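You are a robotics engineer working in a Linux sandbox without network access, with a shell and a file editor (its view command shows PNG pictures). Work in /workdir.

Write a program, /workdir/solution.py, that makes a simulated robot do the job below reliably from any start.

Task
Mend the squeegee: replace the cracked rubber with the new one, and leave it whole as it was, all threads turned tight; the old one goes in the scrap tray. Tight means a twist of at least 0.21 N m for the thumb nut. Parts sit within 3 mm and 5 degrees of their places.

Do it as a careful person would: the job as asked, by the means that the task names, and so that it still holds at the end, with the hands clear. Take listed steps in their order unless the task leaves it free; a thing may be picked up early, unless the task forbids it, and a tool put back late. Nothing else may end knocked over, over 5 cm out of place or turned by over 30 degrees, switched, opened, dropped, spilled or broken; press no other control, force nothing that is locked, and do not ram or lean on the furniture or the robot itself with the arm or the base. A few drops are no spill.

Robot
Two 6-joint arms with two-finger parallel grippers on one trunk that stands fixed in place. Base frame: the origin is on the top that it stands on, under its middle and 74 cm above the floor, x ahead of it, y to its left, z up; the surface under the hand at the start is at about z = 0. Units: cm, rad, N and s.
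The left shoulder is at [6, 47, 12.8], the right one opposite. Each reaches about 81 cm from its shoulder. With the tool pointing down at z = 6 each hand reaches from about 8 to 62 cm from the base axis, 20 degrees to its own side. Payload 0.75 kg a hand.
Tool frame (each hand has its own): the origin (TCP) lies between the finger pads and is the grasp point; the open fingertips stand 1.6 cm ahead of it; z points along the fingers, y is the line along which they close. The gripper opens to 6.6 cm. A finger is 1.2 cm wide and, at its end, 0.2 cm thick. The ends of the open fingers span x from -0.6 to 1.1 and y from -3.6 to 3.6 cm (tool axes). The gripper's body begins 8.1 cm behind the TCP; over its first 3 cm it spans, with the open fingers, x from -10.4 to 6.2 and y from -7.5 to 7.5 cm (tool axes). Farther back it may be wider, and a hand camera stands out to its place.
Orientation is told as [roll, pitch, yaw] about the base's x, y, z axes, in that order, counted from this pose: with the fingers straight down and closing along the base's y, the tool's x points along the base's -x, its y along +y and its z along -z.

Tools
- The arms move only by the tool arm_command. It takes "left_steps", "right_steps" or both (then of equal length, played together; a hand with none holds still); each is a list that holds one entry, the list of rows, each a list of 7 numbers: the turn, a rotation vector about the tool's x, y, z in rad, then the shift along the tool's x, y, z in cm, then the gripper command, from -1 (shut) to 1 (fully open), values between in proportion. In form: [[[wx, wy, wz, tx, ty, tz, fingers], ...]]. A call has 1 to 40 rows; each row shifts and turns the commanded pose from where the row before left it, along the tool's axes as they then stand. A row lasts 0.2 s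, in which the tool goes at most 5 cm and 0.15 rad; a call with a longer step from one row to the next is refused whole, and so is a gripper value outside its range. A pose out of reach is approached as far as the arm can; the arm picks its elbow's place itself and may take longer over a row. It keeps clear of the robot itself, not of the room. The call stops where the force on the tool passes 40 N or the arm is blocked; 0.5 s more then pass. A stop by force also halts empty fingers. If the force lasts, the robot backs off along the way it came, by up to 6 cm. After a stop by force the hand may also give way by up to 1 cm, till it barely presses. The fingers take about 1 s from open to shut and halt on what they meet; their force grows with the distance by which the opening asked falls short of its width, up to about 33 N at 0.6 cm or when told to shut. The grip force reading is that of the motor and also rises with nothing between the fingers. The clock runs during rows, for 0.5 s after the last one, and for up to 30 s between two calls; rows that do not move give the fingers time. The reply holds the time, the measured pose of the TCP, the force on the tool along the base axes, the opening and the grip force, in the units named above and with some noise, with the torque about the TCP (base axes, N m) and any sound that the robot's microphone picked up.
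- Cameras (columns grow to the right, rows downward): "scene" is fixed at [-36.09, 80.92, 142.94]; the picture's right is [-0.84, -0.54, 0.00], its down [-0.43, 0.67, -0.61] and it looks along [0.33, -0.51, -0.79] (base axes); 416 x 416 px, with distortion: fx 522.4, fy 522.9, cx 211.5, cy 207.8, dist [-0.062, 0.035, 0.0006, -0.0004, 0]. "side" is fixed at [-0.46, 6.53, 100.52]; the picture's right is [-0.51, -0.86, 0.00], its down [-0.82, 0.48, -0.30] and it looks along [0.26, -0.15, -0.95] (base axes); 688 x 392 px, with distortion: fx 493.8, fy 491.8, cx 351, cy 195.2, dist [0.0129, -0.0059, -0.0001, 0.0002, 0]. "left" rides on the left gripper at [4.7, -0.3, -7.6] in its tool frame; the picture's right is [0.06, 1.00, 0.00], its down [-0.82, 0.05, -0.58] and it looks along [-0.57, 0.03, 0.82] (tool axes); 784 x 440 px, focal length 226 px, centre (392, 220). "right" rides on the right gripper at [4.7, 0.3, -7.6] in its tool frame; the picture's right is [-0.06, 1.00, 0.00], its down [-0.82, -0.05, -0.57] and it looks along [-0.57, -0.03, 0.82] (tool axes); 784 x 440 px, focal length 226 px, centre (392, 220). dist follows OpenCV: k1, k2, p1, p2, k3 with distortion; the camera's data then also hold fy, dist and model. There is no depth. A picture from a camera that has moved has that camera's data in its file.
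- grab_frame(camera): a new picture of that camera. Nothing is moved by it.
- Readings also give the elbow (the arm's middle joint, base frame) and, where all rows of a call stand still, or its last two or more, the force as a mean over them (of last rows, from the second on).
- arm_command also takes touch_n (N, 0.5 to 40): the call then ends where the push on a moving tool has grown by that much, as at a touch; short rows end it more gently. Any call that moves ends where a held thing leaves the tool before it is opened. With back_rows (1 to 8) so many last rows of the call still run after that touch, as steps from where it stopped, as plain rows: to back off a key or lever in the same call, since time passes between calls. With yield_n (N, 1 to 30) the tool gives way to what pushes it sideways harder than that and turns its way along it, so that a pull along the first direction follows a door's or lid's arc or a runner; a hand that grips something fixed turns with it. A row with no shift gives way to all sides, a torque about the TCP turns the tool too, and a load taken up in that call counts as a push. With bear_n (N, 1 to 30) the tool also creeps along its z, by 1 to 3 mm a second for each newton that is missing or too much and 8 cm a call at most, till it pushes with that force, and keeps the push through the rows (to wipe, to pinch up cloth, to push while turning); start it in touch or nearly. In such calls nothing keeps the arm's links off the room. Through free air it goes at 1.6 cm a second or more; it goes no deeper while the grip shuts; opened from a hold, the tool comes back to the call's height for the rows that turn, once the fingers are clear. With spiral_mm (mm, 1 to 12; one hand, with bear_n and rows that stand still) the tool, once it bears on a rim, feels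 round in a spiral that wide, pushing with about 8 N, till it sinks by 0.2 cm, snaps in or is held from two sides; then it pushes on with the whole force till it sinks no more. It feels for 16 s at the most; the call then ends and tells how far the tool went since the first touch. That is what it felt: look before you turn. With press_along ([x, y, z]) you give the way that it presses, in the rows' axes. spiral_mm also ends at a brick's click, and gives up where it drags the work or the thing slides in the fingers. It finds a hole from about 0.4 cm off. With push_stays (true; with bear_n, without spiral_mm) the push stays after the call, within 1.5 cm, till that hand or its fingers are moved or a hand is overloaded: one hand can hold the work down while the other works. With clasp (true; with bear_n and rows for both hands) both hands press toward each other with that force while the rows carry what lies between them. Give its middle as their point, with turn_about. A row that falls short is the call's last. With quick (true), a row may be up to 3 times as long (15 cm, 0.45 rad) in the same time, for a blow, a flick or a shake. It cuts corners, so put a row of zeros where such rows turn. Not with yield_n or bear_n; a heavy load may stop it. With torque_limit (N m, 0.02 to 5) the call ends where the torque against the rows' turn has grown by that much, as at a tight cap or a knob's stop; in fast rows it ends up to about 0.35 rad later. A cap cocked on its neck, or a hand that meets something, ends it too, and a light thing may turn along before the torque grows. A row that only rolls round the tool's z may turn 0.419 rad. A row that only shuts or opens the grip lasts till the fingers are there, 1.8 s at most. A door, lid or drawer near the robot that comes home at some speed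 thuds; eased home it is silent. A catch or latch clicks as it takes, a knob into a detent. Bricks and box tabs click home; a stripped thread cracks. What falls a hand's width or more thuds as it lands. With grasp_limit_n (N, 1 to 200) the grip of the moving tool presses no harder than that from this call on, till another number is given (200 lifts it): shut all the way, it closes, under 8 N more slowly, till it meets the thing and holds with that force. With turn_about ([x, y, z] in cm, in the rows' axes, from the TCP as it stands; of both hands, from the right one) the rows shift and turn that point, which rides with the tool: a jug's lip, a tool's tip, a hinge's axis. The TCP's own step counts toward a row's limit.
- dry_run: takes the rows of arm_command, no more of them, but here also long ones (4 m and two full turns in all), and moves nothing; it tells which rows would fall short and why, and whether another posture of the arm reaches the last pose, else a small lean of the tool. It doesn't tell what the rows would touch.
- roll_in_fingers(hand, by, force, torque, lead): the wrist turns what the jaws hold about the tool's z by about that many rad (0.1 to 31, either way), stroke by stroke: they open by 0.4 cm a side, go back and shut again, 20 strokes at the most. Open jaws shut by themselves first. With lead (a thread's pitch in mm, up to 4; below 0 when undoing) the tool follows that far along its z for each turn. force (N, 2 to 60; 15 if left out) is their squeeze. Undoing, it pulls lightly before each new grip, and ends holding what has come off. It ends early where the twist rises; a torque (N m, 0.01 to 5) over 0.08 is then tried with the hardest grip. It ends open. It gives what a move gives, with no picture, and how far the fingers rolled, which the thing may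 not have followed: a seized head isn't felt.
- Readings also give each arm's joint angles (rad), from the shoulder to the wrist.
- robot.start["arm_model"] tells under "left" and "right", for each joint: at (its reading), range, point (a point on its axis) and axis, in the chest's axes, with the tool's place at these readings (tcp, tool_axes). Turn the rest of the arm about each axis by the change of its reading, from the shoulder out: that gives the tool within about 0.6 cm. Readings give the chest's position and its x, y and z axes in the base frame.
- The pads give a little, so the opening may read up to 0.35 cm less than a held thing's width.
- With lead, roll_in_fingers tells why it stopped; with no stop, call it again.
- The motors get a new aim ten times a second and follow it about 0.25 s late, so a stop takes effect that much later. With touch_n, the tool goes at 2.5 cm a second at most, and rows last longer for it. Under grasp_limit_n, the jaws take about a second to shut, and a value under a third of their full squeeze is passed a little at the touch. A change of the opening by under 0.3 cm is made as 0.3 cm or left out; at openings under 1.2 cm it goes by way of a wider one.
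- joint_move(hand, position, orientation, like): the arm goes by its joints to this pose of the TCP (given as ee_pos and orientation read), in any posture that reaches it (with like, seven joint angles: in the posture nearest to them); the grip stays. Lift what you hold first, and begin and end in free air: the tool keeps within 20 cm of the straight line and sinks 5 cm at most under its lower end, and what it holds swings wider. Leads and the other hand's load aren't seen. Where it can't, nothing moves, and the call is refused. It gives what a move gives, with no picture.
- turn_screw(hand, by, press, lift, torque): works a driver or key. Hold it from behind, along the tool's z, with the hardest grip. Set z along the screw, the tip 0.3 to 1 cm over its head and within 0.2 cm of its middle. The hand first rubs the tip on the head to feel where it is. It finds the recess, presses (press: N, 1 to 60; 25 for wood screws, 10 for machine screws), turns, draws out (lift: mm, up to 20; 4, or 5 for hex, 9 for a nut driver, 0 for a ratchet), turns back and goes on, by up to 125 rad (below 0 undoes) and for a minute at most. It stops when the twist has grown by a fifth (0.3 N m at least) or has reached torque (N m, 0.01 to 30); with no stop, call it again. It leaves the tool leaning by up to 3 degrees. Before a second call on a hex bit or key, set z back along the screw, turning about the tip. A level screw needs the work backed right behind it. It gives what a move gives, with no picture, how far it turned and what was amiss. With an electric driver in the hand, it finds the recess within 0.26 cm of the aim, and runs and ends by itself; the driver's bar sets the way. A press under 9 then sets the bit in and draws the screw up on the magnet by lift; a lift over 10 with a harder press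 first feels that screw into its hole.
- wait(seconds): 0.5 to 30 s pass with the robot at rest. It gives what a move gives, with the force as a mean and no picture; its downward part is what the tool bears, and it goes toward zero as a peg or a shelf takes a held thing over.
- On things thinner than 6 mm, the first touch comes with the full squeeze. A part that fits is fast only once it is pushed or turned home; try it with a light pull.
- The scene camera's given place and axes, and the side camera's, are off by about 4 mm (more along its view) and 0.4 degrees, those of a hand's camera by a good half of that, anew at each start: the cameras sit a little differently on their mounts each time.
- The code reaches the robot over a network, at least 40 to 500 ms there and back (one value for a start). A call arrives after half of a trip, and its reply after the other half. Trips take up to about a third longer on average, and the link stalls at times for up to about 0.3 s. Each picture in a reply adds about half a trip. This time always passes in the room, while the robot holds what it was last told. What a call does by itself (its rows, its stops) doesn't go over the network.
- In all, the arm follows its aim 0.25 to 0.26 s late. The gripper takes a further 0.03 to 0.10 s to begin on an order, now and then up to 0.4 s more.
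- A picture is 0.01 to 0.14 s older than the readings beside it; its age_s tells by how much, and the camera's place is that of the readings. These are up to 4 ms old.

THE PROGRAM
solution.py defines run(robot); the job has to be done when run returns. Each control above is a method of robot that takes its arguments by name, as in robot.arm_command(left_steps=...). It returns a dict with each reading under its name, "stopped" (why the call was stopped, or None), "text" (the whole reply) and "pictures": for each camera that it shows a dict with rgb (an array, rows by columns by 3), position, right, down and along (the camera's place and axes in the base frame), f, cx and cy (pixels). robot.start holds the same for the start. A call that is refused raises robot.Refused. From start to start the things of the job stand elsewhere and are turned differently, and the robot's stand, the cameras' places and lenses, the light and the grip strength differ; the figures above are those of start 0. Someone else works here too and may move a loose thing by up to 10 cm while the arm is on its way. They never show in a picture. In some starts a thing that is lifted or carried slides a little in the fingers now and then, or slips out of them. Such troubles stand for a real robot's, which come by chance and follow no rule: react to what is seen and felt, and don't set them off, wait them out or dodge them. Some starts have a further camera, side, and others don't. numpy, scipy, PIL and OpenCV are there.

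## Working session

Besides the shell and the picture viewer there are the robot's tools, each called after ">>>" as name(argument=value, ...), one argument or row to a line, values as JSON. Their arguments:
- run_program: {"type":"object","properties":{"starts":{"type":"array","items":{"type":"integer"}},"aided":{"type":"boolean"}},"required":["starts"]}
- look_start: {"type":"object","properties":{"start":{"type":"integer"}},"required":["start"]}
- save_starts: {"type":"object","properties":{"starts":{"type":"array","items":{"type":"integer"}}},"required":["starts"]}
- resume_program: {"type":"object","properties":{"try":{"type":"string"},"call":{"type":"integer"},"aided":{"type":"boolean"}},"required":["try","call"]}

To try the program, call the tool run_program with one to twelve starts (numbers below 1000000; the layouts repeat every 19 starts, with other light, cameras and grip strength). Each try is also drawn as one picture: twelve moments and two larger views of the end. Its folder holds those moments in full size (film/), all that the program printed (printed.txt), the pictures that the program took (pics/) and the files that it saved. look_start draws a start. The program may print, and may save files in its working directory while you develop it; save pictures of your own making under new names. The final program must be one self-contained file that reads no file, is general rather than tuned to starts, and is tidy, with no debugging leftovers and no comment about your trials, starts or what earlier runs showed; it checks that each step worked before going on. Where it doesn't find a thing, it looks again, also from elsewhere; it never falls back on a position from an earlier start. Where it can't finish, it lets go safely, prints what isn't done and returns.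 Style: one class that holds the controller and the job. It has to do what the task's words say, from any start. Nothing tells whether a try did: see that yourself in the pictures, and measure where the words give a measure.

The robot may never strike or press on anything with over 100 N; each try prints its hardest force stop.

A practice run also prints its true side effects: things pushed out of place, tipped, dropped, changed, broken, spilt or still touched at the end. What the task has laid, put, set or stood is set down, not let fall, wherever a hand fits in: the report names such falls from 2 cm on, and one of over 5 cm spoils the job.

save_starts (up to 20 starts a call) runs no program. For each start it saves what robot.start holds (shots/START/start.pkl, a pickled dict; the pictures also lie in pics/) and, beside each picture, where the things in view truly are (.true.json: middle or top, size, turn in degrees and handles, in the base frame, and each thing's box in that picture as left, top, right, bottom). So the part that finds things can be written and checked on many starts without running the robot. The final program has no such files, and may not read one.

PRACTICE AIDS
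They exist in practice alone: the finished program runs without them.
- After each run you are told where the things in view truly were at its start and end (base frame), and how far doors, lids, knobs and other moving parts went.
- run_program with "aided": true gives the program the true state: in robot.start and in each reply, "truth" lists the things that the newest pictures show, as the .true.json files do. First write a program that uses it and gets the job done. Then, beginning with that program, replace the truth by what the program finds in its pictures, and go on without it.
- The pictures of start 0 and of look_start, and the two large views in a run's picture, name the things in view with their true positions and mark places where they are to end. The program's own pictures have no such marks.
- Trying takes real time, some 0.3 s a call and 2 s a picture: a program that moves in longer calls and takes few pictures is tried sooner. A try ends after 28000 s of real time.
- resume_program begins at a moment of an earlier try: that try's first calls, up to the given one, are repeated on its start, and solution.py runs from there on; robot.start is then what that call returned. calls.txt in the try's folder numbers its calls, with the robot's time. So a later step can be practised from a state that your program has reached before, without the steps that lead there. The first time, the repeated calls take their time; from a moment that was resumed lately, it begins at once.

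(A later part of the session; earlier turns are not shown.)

```bash
cd /workdir && ls && wc -l src/*.py && cat src/a_head.py src/b_geom.py src/c_shapes.py
```

```text
pics
runs
shots
solution.py
src
start0
tmp
   12 src/a_head.py
   79 src/b_geom.py
  121 src/c_shapes.py
  351 src/d_vision.py
  514 src/e_job.py
  400 src/f_job.py
 1477 total
"""Mend the squeegee: swap its cracked rubber for the new one and turn the thumb nuts tight.

Lengths are in cm, angles in rad. Poses are 4x4 matrices. A part's frame lies in the middle of its
underside with x along its length; the handle's lies under the middle between its two studs.
"""
from itertools import combinations
from types import SimpleNamespace as Record

import cv2
import numpy as np
from scipy.spatial.transform import Rotation


# ---------------------------------------------------------------- poses

def frame(position=(0.0, 0.0, 0.0), rotation=np.eye(3)):
    pose = np.eye(4)
    pose[:3, :3], pose[:3, 3] = rotation, position
    return pose


def twist(step):
    """The pose for a shift (first three numbers) and a rotation vector (last three)."""
    return frame(step[:3], Rotation.from_rotvec(step[3:]).as_matrix())


def untwist(pose):
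    return np.r_[pose[:3, 3], Rotation.from_matrix(pose[:3, :3]).as_rotvec()]


def flat(x=0.0, y=0.0, z=0.0, yaw=0.0):
    return twist(np.array([x, y, z, 0.0, 0.0, yaw]))


def inverse(pose):
    return frame(-pose[:3, :3].T @ pose[:3, 3], pose[:3, :3].T)


def carry(pose, points):
    return np.asarray(points, float) @ pose[:3, :3].T + pose[:3, 3]


def yaw_of(pose):
    return np.arctan2(pose[1, 0], pose[0, 0])


def wrap(angle, period=2 * np.pi):
    return (angle + period / 2) % period - period / 2


def unit(vectors):
    return vectors / (np.linalg.norm(vectors, axis=-1, keepdims=True) + 1e-12)


# ---------------------------------------------------------------- the arm's chain

JOINTS = [0, 1, 3, 4, 5, 6]
POINTING_DOWN = np.diag([-1.0, 1.0, -1.0])


def make_chain(model, chest):
    return Record(at=np.array(model["at"])[JOINTS], range=np.array(model["range"])[JOINTS],
                  points=carry(chest, model["point"])[JOINTS],
                  axes=unit(np.array(model["axis"])[JOINTS] @ chest[:3, :3].T),
                  tool=chest @ frame(model["tcp"], Rotation.from_matrix(np.array(model["tool_axes"]).T).as_matrix()))


def forward(chain, angles):
    """The tool's pose at these joint angles, and how each joint shifts and turns it along its own axes."""
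    pose, points, axes = np.eye(4), [], []
    turns = Rotation.from_rotvec(chain.axes * (angles - chain.at)[:, None]).as_matrix()
    for point, axis, turn in zip(chain.points, chain.axes, turns):
        points.append(carry(pose, point))
        axes.append(pose[:3, :3] @ axis)
        pose = pose @ frame(point - turn @ point, turn)
    pose = pose @ chain.tool
    return pose, np.c_[np.cross(axes, pose[:3, 3] - points) @ pose[:3, :3], np.array(axes) @ pose[:3, :3]].T


def solve(chain, pose, angles):
    """Joint angles for a tool pose, starting from the given ones, and how far they fall short."""
    weight = np.array([1, 1, 1, 20, 20, 20.0])
    for _ in range(30):
        reached, slope = forward(chain, angles)
        miss, slope = untwist(inverse(reached) @ pose) * weight, slope * weight[:, None]
        if np.linalg.norm(miss) < 1e-3:
            break
        step = np.linalg.solve(slope.T @ slope + 0.5 * np.eye(6), slope.T @ miss)
        angles = angles + step / max(1.0, abs(step).max() / 0.4)
    return angles, np.linalg.norm(miss)


# ---------------------------------------------------------------- shapes of the parts

LENGTH = 18.0
STUD_X, STUD_RADIUS, STUD_TOP = 5.0, 0.3, 4.32
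PLATE_TOP, PLATE_FRONT, RIDGE_FRONT, RIDGE_BACK, RIDGE_TOP, RIDGE_ROUND = 0.9, -1.55, 3.5, 8.05, 2.4, 0.45
RUBBER_WIDTH, RUBBER_THICK, RUBBER_HOLE_Y = 5.5, 0.9, 1.39
STRIP_WIDTH, STRIP_THICK = 2.5, 0.8
NUT_RADIUS, NUT_HEIGHT = 1.385, 1.5
BAR_HOLE, NUT_HOLE = 0.475, 0.41
TRAY_LENGTH, TRAY_WIDTH, TRAY_HEIGHT, TRAY_FLOOR = 23.0, 12.0, 2.5, 0.4
BOARD_WIDTH, BOARD_DEPTH, BOARD_HEIGHT, BOARD_LEAN = 42.0, 19.3, 26.5, 15.0
UP = np.array([0.0, 0.0, 1.0])

# Paints as stretches (from, to, width) in the plane of log(R/G) and log(B/G).
PAINTS = {
    "grey": ((0.02, -0.03), (-0.05, 0.04), 0.07),
    "green": ((-0.38, -0.22), (-1.40, -0.62), 0.12),
    "red": ((0.48, 0.00), (0.95, -0.25), 0.09),
    "brown": ((0.22, -0.17), (0.48, -0.45), 0.09),
    "brass": ((0.15, -0.62), (0.25, -1.30), 0.12),
    "blue": ((-0.16, 0.33), (-0.55, 0.68), 0.10),
}
PAINT_NAMES = list(PAINTS)


# An edge shows where it is an outline. Bright metal mirrors what is round it in its flanks, so of that
# only the lip of the top face counts, as of a hole.
OUTLINE, LIP, HOLE = range(3)


def rim(points, along, face, other, paint, radius=0.0, kind=OUTLINE):
    """Samples of an edge between two faces; a rounded edge lies `radius` outside them."""
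    count = len(points)
    return dict(point=points, along=np.broadcast_to(along, (count, 3)), face=np.broadcast_to(face, (count, 3)),
                other=np.broadcast_to(other, (count, 3)), radius=np.full(count, radius),
                paint=np.full(count, PAINT_NAMES.index(paint)), kind=np.full(count, kind),
                lengthwise=np.full(count, np.array_equal(along, (1, 0, 0))))


def block(low, high, paint, radius=0.0, kind=OUTLINE):
    """A box with its edges."""
    low, high, axes = np.array(low, float), np.array(high, float), np.eye(3)
    ends, rims = (low + radius, high - radius), []
    for a, b, c in ((0, 2, 1), (1, 2, 0), (2, 0, 1))[:3 if kind == OUTLINE else 2]:
        span = ends[1][a] - ends[0][a]
        steps = np.linspace(0.15, span - 0.15, max(2, int(span / 0.3)))
        for i in (0, 1):
            for j in (0, 1):
                corner = axes[a] * ends[0][a] + axes[b] * ends[i][b] + axes[c] * ends[j][c]
                rims.append(rim(corner + steps[:, None] * axes[a], axes[a],
                                axes[b] * (2 * i - 1), axes[c] * (2 * j - 1), paint, radius, kind))
    shave = radius * 0.3
    return Record(normals=np.r_[axes, -axes], offsets=np.r_[high, -low] - shave, paint=paint, rims=rims, hollow=False)


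def circle(count):
    angles = np.arange(count) * 2 * np.pi / count
    return np.c_[np.cos(angles), np.sin(angles), np.zeros(count)]


def peg(x, y, radius, bottom, top, paint, count):
    """An upright metal cylinder with the lip of its top and its two flanks."""
    out, sides = circle(count), circle(12)
    axis = np.c_[np.full(6, x), np.full(6, y), np.linspace(bottom + 0.2, top - 0.15, 6)]
    rims = [rim(out * radius + (x, y, top), np.cross(UP, out), UP, out, paint, kind=LIP),
            rim(axis, UP, np.zeros(3), np.zeros(3), paint, radius),
            rim(axis, -UP, np.zeros(3), np.zeros(3), paint, radius)]
    return Record(normals=np.r_[sides, [UP, -UP]], paint=paint, rims=rims, hollow=False,
                  offsets=np.r_[sides @ (x, y, 0.0) + radius, top, -bottom])


def shape(solids, holes, box, top):
    """Solids, the round holes (x, y, radius) in their top and their footprint, with all edge samples in one table."""
    out, paint = circle(20), solids[0].paint
    rims = [edge for solid in solids for edge in solid.rims]
    rims += [rim(out * radius + (x, y, top), np.cross(UP, out), UP, -out, paint, kind=HOLE) for x, y, radius in holes]
    return Record(solids=solids, box=box, width=box[3] - box[2], top=top, paint=paint,
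                  edges={key: np.concatenate([edge[key] for edge in rims]) for key in rims[0]})


def bar(width, thick, hole_y, paint, kind=OUTLINE):
    return shape([block((-LENGTH / 2, -width / 2, 0), (LENGTH / 2, width / 2, thick), paint, kind=kind)],
                 [(x, hole_y, BAR_HOLE) for x in (-STUD_X, STUD_X)], (-LENGTH / 2, LENGTH / 2, -width / 2, width / 2), thick)


def rubber(paint, width=RUBBER_WIDTH):
    """A rubber, which a grip squashes to a lesser width."""
    return bar(width, RUBBER_THICK, RUBBER_HOLE_Y * width / RUBBER_WIDTH, paint)


def tray():
    """A tub that narrows toward its floor, so that only its rim makes an outline."""
    x, y = TRAY_LENGTH / 2, TRAY_WIDTH / 2
    tub = block((-x, -y, 0), (x, y, TRAY_HEIGHT), "blue", 0.2)
    tub.rims, tub.hollow = block((-x, -y, TRAY_HEIGHT - 0.4), (x, y, TRAY_HEIGHT), "blue", 0.2).rims, True
    return shape([tub], [], (-x, x, -y, y), TRAY_HEIGHT - 0.5)


def board_rim(inset, count=9):
    """Points round the leaflet's leaning board, that far inside its edge; its frame lies under its front edge."""
    steps, ends = np.meshgrid(np.linspace(-1, 1, count), (-1.0, 1.0))
    slope = np.array([0.0, BOARD_LEAN, BOARD_HEIGHT]) / 2
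    across, up = np.r_[steps, ends].reshape(-1, 1), np.r_[ends, steps].reshape(-1, 1)
    return across * (BOARD_WIDTH / 2 - inset, 0, 0) + slope + up * (slope - inset * unit(slope))


def make_shapes():
    nut = shape([peg(0, 0, NUT_RADIUS, 0, NUT_HEIGHT, "brass", 48)], [(0, 0, NUT_HOLE)], (-NUT_RADIUS, NUT_RADIUS) * 2, NUT_HEIGHT)
    plate = block((-LENGTH / 2, PLATE_FRONT, 0), (LENGTH / 2, RIDGE_BACK - 0.3, PLATE_TOP), "brown")
    ridge = block((-LENGTH / 2, RIDGE_FRONT, 0), (LENGTH / 2, RIDGE_BACK, RIDGE_TOP), "brown", RIDGE_ROUND)
    studs = [peg(x, 0, STUD_RADIUS, PLATE_TOP, STUD_TOP, "grey", 16) for x in (-STUD_X, STUD_X)]
    return {
        "handle": shape([plate, ridge, *studs], [], (-LENGTH / 2, LENGTH / 2, PLATE_FRONT, RIDGE_BACK), RIDGE_TOP),
        "old": rubber("red"),
        "new": rubber("green"),
        "strip": bar(STRIP_WIDTH, STRIP_THICK, 0.0, "grey", LIP),
        "nut0": nut,
        "nut1": nut,
        "tray": tray(),
    }
```

```bash
cd /workdir && cat src/d_vision.py
```

```text
# ---------------------------------------------------------------- pictures

# Outline of a finger, y counted from its pad: along the back, across the tip, along the far side.
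FINGER = np.array([[1.382, 1.608, -1.5], [0.778, 0.024, 1.723], [-0.207, -0.007, 1.627], [-1.919, 0.474, -3.0]])
KNUCKLE = np.array([[2.80, 0.3, -4.85], [2.80, 9.0, -4.85], [0.0, 9.0, -6.0], [-2.5, 0.5, -4.5]])


def camera_pose(picture):
    axes = np.column_stack([picture["right"], picture["down"], picture["along"]])
    return frame(picture["position"], Rotation.from_matrix(axes).as_matrix())


def project(view, points):
    """Pixels of points given in the camera's frame."""
    x, y = (points[..., :2] / np.maximum(points[..., 2:], 0.05)).transpose(-1, *range(points.ndim - 1))
    k1, k2, p1, p2, k3 = view.dist
    r2 = np.minimum(x * x + y * y, 1.5)
    scale = 1 + r2 * (k1 + r2 * (k2 + r2 * k3))
    return np.stack([view.fx * (x * scale + 2 * p1 * x * y + p2 * (r2 + 2 * x * x)) + view.cx,
                     view.fy * (y * scale + 2 * p2 * x * y + p1 * (r2 + 2 * y * y)) + view.cy], -1)


def sample(image, pixels):
    """The image at any array of pixels; zero outside it."""
    grid = pixels.reshape(-1, pixels.shape[-2], 2).astype(np.float32)
    values = cv2.remap(image, grid[..., 0], grid[..., 1], cv2.INTER_LINEAR)
    return values.reshape(pixels.shape[:-1] + image.shape[2:])


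def make_view(picture, pose):
    """A picture with its lens and, for each paint, how likely each pixel is to show it."""
    rgb = picture["rgb"].astype(np.float32)
    view = Record(rgb=cv2.GaussianBlur(rgb, (0, 0), 0.6), clear=np.ones(rgb.shape[:2], np.float32),
                  fx=picture["f"], fy=picture.get("fy", picture["f"]), cx=picture["cx"] - 0.5, cy=picture["cy"] - 0.5,
                  dist=picture.get("dist", np.zeros(5)), pose=pose)
    logs = np.log(cv2.GaussianBlur(rgb, (0, 0), 0.8) + 8)
    chroma = logs[..., [0, 2]] - logs[..., 1:2]
    top = np.stack(np.meshgrid(np.arange(0.0, 60), np.arange(-50.0, 50), [0.0]), -1)[:, :, 0]
    on_top = project(view, carry(inverse(view.pose), top))
    tints = sample(chroma, on_top)[sample(view.rgb, on_top).mean(-1) > 70]
    tints = tints[np.linalg.norm(tints, axis=-1) < 0.25]
    if len(tints) > 20:
        chroma -= np.median(tints, axis=0)
    likely = []
    for start, end, width in PAINTS.values():
        start, span = np.float32(start), np.float32(end) - np.float32(start)
        share = np.clip((chroma - start) @ span / (span @ span), 0, 1)
        likely.append(np.exp(-((chroma - start - share[..., None] * span) ** 2).sum(-1) / (2 * width ** 2)))
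    view.paint = np.array(likely) / (np.sum(likely, axis=0) + np.float32(0.01))
    view.light = logs.mean(-1)
    return view


def finger_points(points, gap, side):
    return (points + (0, gap / 2, 0)) * (1, side, 1)


def mask_fingers(view, mount, gap):
    """Mark what the hand's own fingers hide."""
    wedge = np.array([FINGER[1] + 2 * (FINGER[0] - FINGER[1]), FINGER[1], FINGER[2], KNUCKLE[3]])
    for side in (1, -1):
        for outline in (wedge, KNUCKLE):
            pixels = project(view, carry(inverse(mount), finger_points(outline, gap, side)))
            cv2.fillPoly(view.clear, [pixels.round().astype(np.int32)], 0.0)
    view.clear[int(view.clear.shape[0] * 0.85):] = 0
    view.clear = cv2.erode(view.clear, np.ones((3, 3), np.uint8))


def blanked(view, outlines):
    """A copy of a view in which whatever lies within each of these sets of points counts as hidden."""
    view = Record(**{**vars(view), "clear": view.clear.copy()})
    for points in outlines:
        local = carry(inverse(view.pose), points)
        if local[:, 2].max() > 2:
            cv2.fillConvexPoly(view.clear, cv2.convexHull(project(view, local[local[:, 2] > 2]).astype(np.int32)), 0.0)
    return view


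def peak(strength, score, steps):
    """Per row: the step of best score, refined by the strength round it, and that score."""
    rows = np.arange(len(score))[:, None]
    best = np.clip(score.argmax(1), 3, len(steps) - 4)[:, None] + np.arange(-3, 4)
    weight = np.maximum(strength[rows, best], 0) ** 2 + 1e-9
    return (weight * steps[best]).sum(1) / weight.sum(1), score.max(1)


def fit_mount(view, gap, mount):
    """Where the camera really sits on the hand, from the fingers' outlines."""
    spread, offset = np.array([0.25] * 3 + [0.004] * 3), np.zeros(6)
    lines = [(finger_points(FINGER[i] + np.linspace(*span)[:, None] * (FINGER[i + 1] - FINGER[i]), gap, side), side)
             for side in (1, -1) for i, span in enumerate(((0.1, 0.97, 25), (0.2, 0.8, 8), (0.03, 0.9, 25)))]

    def pixels(step):
        back = inverse(frame(mount[:3, 3] + step[:3], mount[:3, :3] @ twist(step)[:3, :3]))
        return [project(view, carry(back, points)) for points, _ in lines]

    for reach in (24, 16, 8, 4, 3):
        steps, targets, normals, good = np.arange(-reach, reach + 0.1, 0.5), [], [], []
        for (_, side), at in zip(lines, pixels(offset)):
            normal = unit(at[-1] - at[0])[::-1] * (-side, side)
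            bright = sample(view.rgb, at[:, None] + steps[:, None] * normal).mean(-1)
            rise = np.gradient(bright, axis=1)
            shift, score = peak(rise, rise / (bright + 20) * (bright < 170), steps)
            targets.append(at + shift[:, None] * normal)
            normals.append(np.broadcast_to(normal, at.shape))
            good.append(score > 0.04)
        targets, normals, good = map(np.concatenate, (targets, normals, good))

        def misses(step):
            return ((targets - np.concatenate(pixels(step))) * normals).sum(1)

        for scale in (reach / 2, reach / 4, reach / 8, reach / 8):
            miss = misses(offset)
            slope = np.column_stack([(miss - misses(offset + 1e-5 * axis)) / 1e-5 for axis in np.eye(6)])
            weight = good / (1 + (miss / scale) ** 2) ** 2 / 0.4 ** 2
            offset = offset + np.linalg.solve(slope.T @ (slope * weight[:, None]) + np.diag(spread ** -2),
                                              slope.T @ (weight * miss) - offset / spread ** 2)
    return frame(mount[:3, 3] + offset[:3], mount[:3, :3] @ twist(offset)[:3, :3])


# ---------------------------------------------------------------- fitting shapes to a picture

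def lineage(bodies, name):
    return [] if name is None else [name] + lineage(bodies, bodies[name].parent)


def placed(bodies, name):
    """A body's pose in the base frame."""
    body = bodies[name]
    return body.pose if body.parent is None else placed(bodies, body.parent) @ body.pose


def cast(seen, rays):
    """Depth and paint of the first solid on each ray from the camera; the bare top counts as grey."""
    depth, paint = np.full(len(rays), np.inf), np.zeros(len(rays), int)
    for solids, pose in seen:
        origin, local = inverse(pose)[:3, 3], rays @ pose[:3, :3]
        for solid in solids:
            rate = local @ solid.normals.T
            reach = (solid.offsets - solid.normals @ origin) / np.where(abs(rate) < 1e-9, 1e-9, rate)
            enter, leave = np.where(rate < 0, reach, 0).max(1), np.where(rate >= 0, reach, np.inf).min(1)
            surface = leave if solid.hollow else enter
            hit = (enter < leave) & (surface < depth)
            depth[hit], paint[hit] = surface[hit], PAINT_NAMES.index(solid.paint)
    return depth, paint


def outline(view, bodies):
    """The edge samples that the camera should see, in its frame, with the paints inside and outside."""
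    back = inverse(placed(bodies, "camera"))
    poses = {name: back @ placed(bodies, name) for name, body in bodies.items() if body.shape}
    tables = []
    for name, pose in poses.items():
        edges = bodies[name].shape.edges
        point = carry(pose, edges["point"])
        along, face, other = (edges[key] @ pose[:3, :3].T for key in ("along", "face", "other"))
        facing, flank, lip = (face * point).sum(1), ~edges["face"].any(1), edges["kind"] != OUTLINE
        out = unit(np.cross(along, point))
        out *= np.where(flank | ((out * np.where(lip[:, None], other, face + other)).sum(1) > 0), 1, -1)[:, None]
        keep = np.where(lip, facing < 0, flank | (facing * (other * point).sum(1) < 0)) & (point[:, 2] > 2)
        tables.append((np.full(keep.sum(), name), (point + out * edges["radius"][:, None])[keep], along[keep],
                       out[keep], edges["paint"][keep], edges["kind"][keep], edges["lengthwise"][keep]))
    owner, point, along, out, inside, kind, lengthwise = (np.concatenate(column) for column in zip(*tables))
    pixel = project(view, point)
    normal = unit(project(view, point + 0.01 * along) - pixel)[:, ::-1] * (1, -1)
    normal *= np.sign(((project(view, point + 0.01 * out) - pixel) * normal).sum(1))[:, None]
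    solids, step = [(bodies[name].shape.solids, pose) for name, pose in poses.items()], out * point[:, 2:] / view.fx
    distance = np.linalg.norm(point, axis=1)
    near, inner = cast(solids, unit(point - 1.5 * step))
    far, outside = cast(solids, unit(point + 1.5 * step))
    keep = (np.minimum(near, far) > distance - np.where(kind == OUTLINE, 0.9, 0.4)) & (inner == inside)
    keep &= (kind != OUTLINE) | (outside != inside)
    keep &= sample(view.clear, pixel[:, None] + np.array([[-2.5], [0.0], [2.5]]) * normal[:, None]).min(1) > 0.99
    return Record(owner=owner[keep], point=point[keep], pixel=pixel[keep], normal=normal[keep],
                  inside=inside[keep], outside=outside[keep], hole=kind[keep] == HOLE, lengthwise=lengthwise[keep])


def find_edges(view, edges, reach):
    """How far along its normal each expected edge lies in the picture, and how clearly it shows."""
    steps = np.arange(-reach - 3, reach + 3.1, 0.5)
    pixels = edges.pixel[:, None] + steps[:, None] * edges.normal[:, None]
    paints, rows = np.array([sample(paint, pixels) for paint in view.paint]), np.arange(len(pixels))
    kernel = np.float32([[1, 1, 1, 1, 0, 0, 0, -1, -1, -1, -1]]) / 4
    colours = sample(view.rgb, pixels)
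    darker, fading, falling = (cv2.filter2D(profile, -1, kernel, borderType=cv2.BORDER_REPLICATE) for profile in
                               (np.log(colours + 8), paints[edges.inside, rows], paints[edges.outside, rows]))
    within = np.roll(paints[edges.inside, rows], 4, axis=1)
    change = np.where((edges.inside == edges.outside)[:, None], np.minimum(2 * abs(darker).max(-1), 0.7) * within,
                      (fading - falling) / 2)
    change = np.where(edges.hole[:, None], np.maximum(np.minimum(1.5 * abs(darker.mean(-1)), 1), fading), change)
    strength = np.linalg.norm(np.gradient(colours, axis=1), axis=-1)
    clear = cv2.erode(sample(view.clear, pixels), np.ones((1, 7), np.uint8)) > 0.99
    score = change * strength / (strength + 8) * clear * (abs(steps) <= reach) * (1 - 0.4 * (steps / reach) ** 2)
    return peak(strength, score, steps)


def fit_scene(view, bodies, free, doubt):
    """Move the free bodies, whose joint covariance is `doubt`, till their outlines meet the picture's edges.

    `free` holds their expected poses. Gives the bodies, their steps from there, the covariance left and the edge samples.
    """
    stiffness = np.linalg.inv(doubt)

    def steps():
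        return np.concatenate([untwist(inverse(pose) @ bodies[name].pose) for name, pose in free.items()])

    for reach in (14, 12, 8, 5, 3, 2, 2):
        edges = outline(view, bodies)
        if len(edges.point) == 0:
            return None
        shift, score = find_edges(view, edges, reach)
        pull = np.column_stack([((project(view, edges.point + 1e-4 * axis) - edges.pixel) * edges.normal).sum(1) / 1e-4
                                for axis in np.eye(3)])
        back, slopes = inverse(placed(bodies, "camera")), []
        for name in free:
            pose = back @ placed(bodies, name)
            riders = [owner for owner in bodies if name in lineage(bodies, owner)]
            sign = np.isin(edges.owner, riders).astype(float) - ("camera" in riders)
            lever = np.cross(edges.point - pose[:3, 3], pull)
            slopes.append(sign[:, None] * np.c_[pull @ pose[:3, :3], lever @ pose[:3, :3]])
        slope = np.hstack(slopes)
        trust, step = np.clip(score * 3 - 0.2, 0, 1) / 0.7 ** 2, np.zeros(len(doubt))
        for scale in np.geomspace(reach, max(0.8, reach / 4), 5):
            weight = trust / (1 + ((shift - slope @ step) / scale) ** 2) ** 2 / max(1.0, scale) ** 2
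            firmness = slope.T @ (slope * weight[:, None]) + stiffness
            step = np.linalg.solve(firmness, slope.T @ (weight * shift) - stiffness @ steps())
        for name, part in zip(free, step.reshape(-1, 6)):
            bodies[name].pose = bodies[name].pose @ twist(part)
    edges.met = (trust > 0.3) & (abs(shift - slope @ step) < 1.2)
    return Record(bodies=bodies, steps=steps(), doubt=np.linalg.inv(firmness), edges=edges)


def agreement(fit, name):
    """The share of the expected edges of a part, with all on it, that were met.

    Of a loose part, the edges along it and those across it count apart, and the lesser share is given.
    """
    if fit is None:
        return 0.0
    own = np.isin(fit.edges.owner, [each for each in fit.bodies if name in lineage(fit.bodies, each)])
    groups = [own] if fit.bodies[name].parent == "handle" else [own & fit.edges.lengthwise, own & ~fit.edges.lengthwise]
    return min([fit.edges.met[group].mean() for group in groups if group.sum() >= 15], default=0.0) * (own.sum() >= 30)


# ---------------------------------------------------------------- searching the top

CELL = 0.5
CELLS = np.stack(np.meshgrid(np.arange(-15, 80, CELL), np.arange(-75, 75, CELL), indexing="ij"), -1)


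def from_above(view, image, height, cells):
    """A layer of a view as it lies at that height over these cells of the top; zero where they are hidden."""
    local = carry(inverse(view.pose), np.dstack([cells, np.full(cells.shape[:2], height)]))
    ahead = local[..., 2] > 0.3 * np.linalg.norm(local, axis=-1)
    return sample((image * view.clear).astype(np.float32), project(view, local)) * ahead


def evidence_for(view, paint):
    """For each pixel, how much it speaks for (+) or against (-) a paint."""
    return (2 * view.paint[PAINT_NAMES.index(paint)] - 1) * (view.light > 3.5)


def window_round(allowed, margin):
    return tuple(slice(max(used.min() - margin, 0), used.max() + margin + 1) for used in np.nonzero(allowed))


def in_range(view):
    """The cells that a camera sees steeply enough."""
    return np.linalg.norm(CELLS - view.pose[:2, 3], axis=-1) < 1.3 * view.pose[2, 3]


def usual_light(view):
    """How bright the bare top is."""
    light, grey = (from_above(view, layer, 0.0, CELLS) for layer in (view.light, evidence_for(view, "grey")))
    return np.median(light[(grey > 0) & (light > 4) & (np.linalg.norm(CELLS - (25, 0), axis=-1) < 35)])


def not_bare(view):
    """The cells that show neither the bare top nor something as dark as the robot."""
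    light, grey = (from_above(view, layer, 0.0, CELLS) for layer in (view.light, evidence_for(view, "grey")))
    return (grey < -0.2) & (light > usual_light(view) - 0.6)


def search_board(views):
    """The pose at which the rim of the leaflet's board is brighter than what lies round it, and its score."""
    layers = [(view, cv2.dilate(view.light, np.ones((3, 3), np.uint8)), usual_light(view)) for view in views]
    best = (np.array([48.0, 0.0, -np.pi / 2]), 0.0)
    for span, step, inset in (((24, 42, 0.7), (1.5, 1.5, 0.07), 1.6), ((3, 3, 0.1), (0.5, 0.5, 0.02), 0.8)):
        xs, ys, yaws = (np.arange(mid - far, mid + far + 0.01, near) for mid, far, near in zip(best[0], span, step))
        places, best = np.stack(np.meshgrid(xs, ys, [0.0]), -1).reshape(-1, 1, 3), (best[0], 0.0)
        for yaw in yaws:
            score = 0.0
            for view, paper, usual in layers:
                inside, outside = (sample(image, project(view, carry(inverse(view.pose), places + carry(flat(yaw=yaw), rim))))
                                   for image, rim in ((paper, board_rim(inset)), (view.light, board_rim(-inset))))
                score = score + np.clip(inside - np.maximum(outside, usual - 0.1), 0, 0.25).mean(1) * 4 / len(views)
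            if score.max() > best[1]:
                best = (np.r_[places[score.argmax(), 0, :2], yaw], score.max())
    return flat(*best[0][:2], yaw=best[0][2]), best[1]


def search(view, patches, allowed):
    """The flat pose, in an allowed cell, at which the patches (paint, height, x0, x1, y0, y1) best explain the view.

    Also gives its score, 1 at best. A patch counts for its paint inside it and against that paint round it.
    """
    half = int((np.abs([patch[2:] for patch in patches]).max() * 1.35 + 2) / CELL)
    x, y = np.meshgrid(*[np.arange(-half, half + 1) * CELL] * 2, indexing="ij")
    cells, allowed = (grid[window_round(allowed, half)] for grid in (CELLS, allowed))
    maps = [from_above(view, evidence_for(view, paint), height, cells) for paint, height, *_ in patches]
    best = (None, -np.inf)
    symmetric = len(patches) == 1 and sum(patches[0][4:]) == 0
    for yaw in np.arange(45 if symmetric else 90) * np.pi / 45:
        u, v = x * np.cos(yaw) + y * np.sin(yaw), y * np.cos(yaw) - x * np.sin(yaw)
        score, area = 0.0, 0.0
        for evidence, (_, _, x0, x1, y0, y1) in zip(maps, patches):
            outside = np.maximum(np.maximum(x0 - u, u - x1), np.maximum(y0 - v, v - y1))
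            inner = np.clip(0.5 - outside / CELL, 0, 1).astype(np.float32)
            border = ((outside > 0.6) & (outside < 2.0)).astype(np.float32)
            score = (score + cv2.filter2D(np.where(evidence > 0, evidence, 0.5 * evidence), -1, inner)
                     - cv2.filter2D(np.maximum(evidence, 0), -1, border))
            area += inner.sum()
        score = np.where(allowed, score / area, -np.inf)
        cell = np.unravel_index(score.argmax(), score.shape)
        if score[cell] > best[1]:
            best = (flat(*cells[cell], yaw=yaw), score[cell])
    return best


def search_holes(view, height, allowed):
    """Like `search`, for a bar as grey as the top: the best pair of dark spots as far apart as the studs."""
    cells, allowed = (cv2.resize(grid[window_round(allowed, 12)].astype(np.float32), None, fx=4, fy=4) for grid in (CELLS, allowed))
    light, grey = (from_above(view, layer, height, cells) for layer in (view.light, view.paint[PAINT_NAMES.index("grey")]))
    ring = cv2.circle(np.zeros((15, 15), np.uint8), (7, 7), 7, 1)
    depth = np.where((cv2.erode(grey, ring) > 0.3) & (light > 2), cv2.erode(light, ring) - cv2.blur(light, (3, 3)), 0)
    spots = np.argwhere((depth > 0.12) & (depth == cv2.dilate(depth, np.ones((9, 9), np.uint8))))
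    best = (None, -np.inf)
    for pair in combinations(spots, 2):
        rows, columns = np.transpose(pair)
        first, second = cells[rows, columns]
        score = min(*depth[rows, columns], 0.6) - (np.linalg.norm(second - first) - 2 * STUD_X) ** 2 / 3
        if score > best[1] and allowed[rows.sum() // 2, columns.sum() // 2] > 0.5:
            best = (flat(*(first + second) / 2, yaw=np.arctan2(*(second - first)[::-1])), score)
    return best


def box_distance(points, box):
    """How far points lie outside (+) or inside (-) the box (x0, x1, y0, y1), seen from above."""
    x, y = (np.maximum(box[2 * i] - points[..., i], points[..., i] - box[2 * i + 1]) for i in (0, 1))
    return np.hypot(np.maximum(x, 0), np.maximum(y, 0)) + np.minimum(np.maximum(x, y), 0)
```

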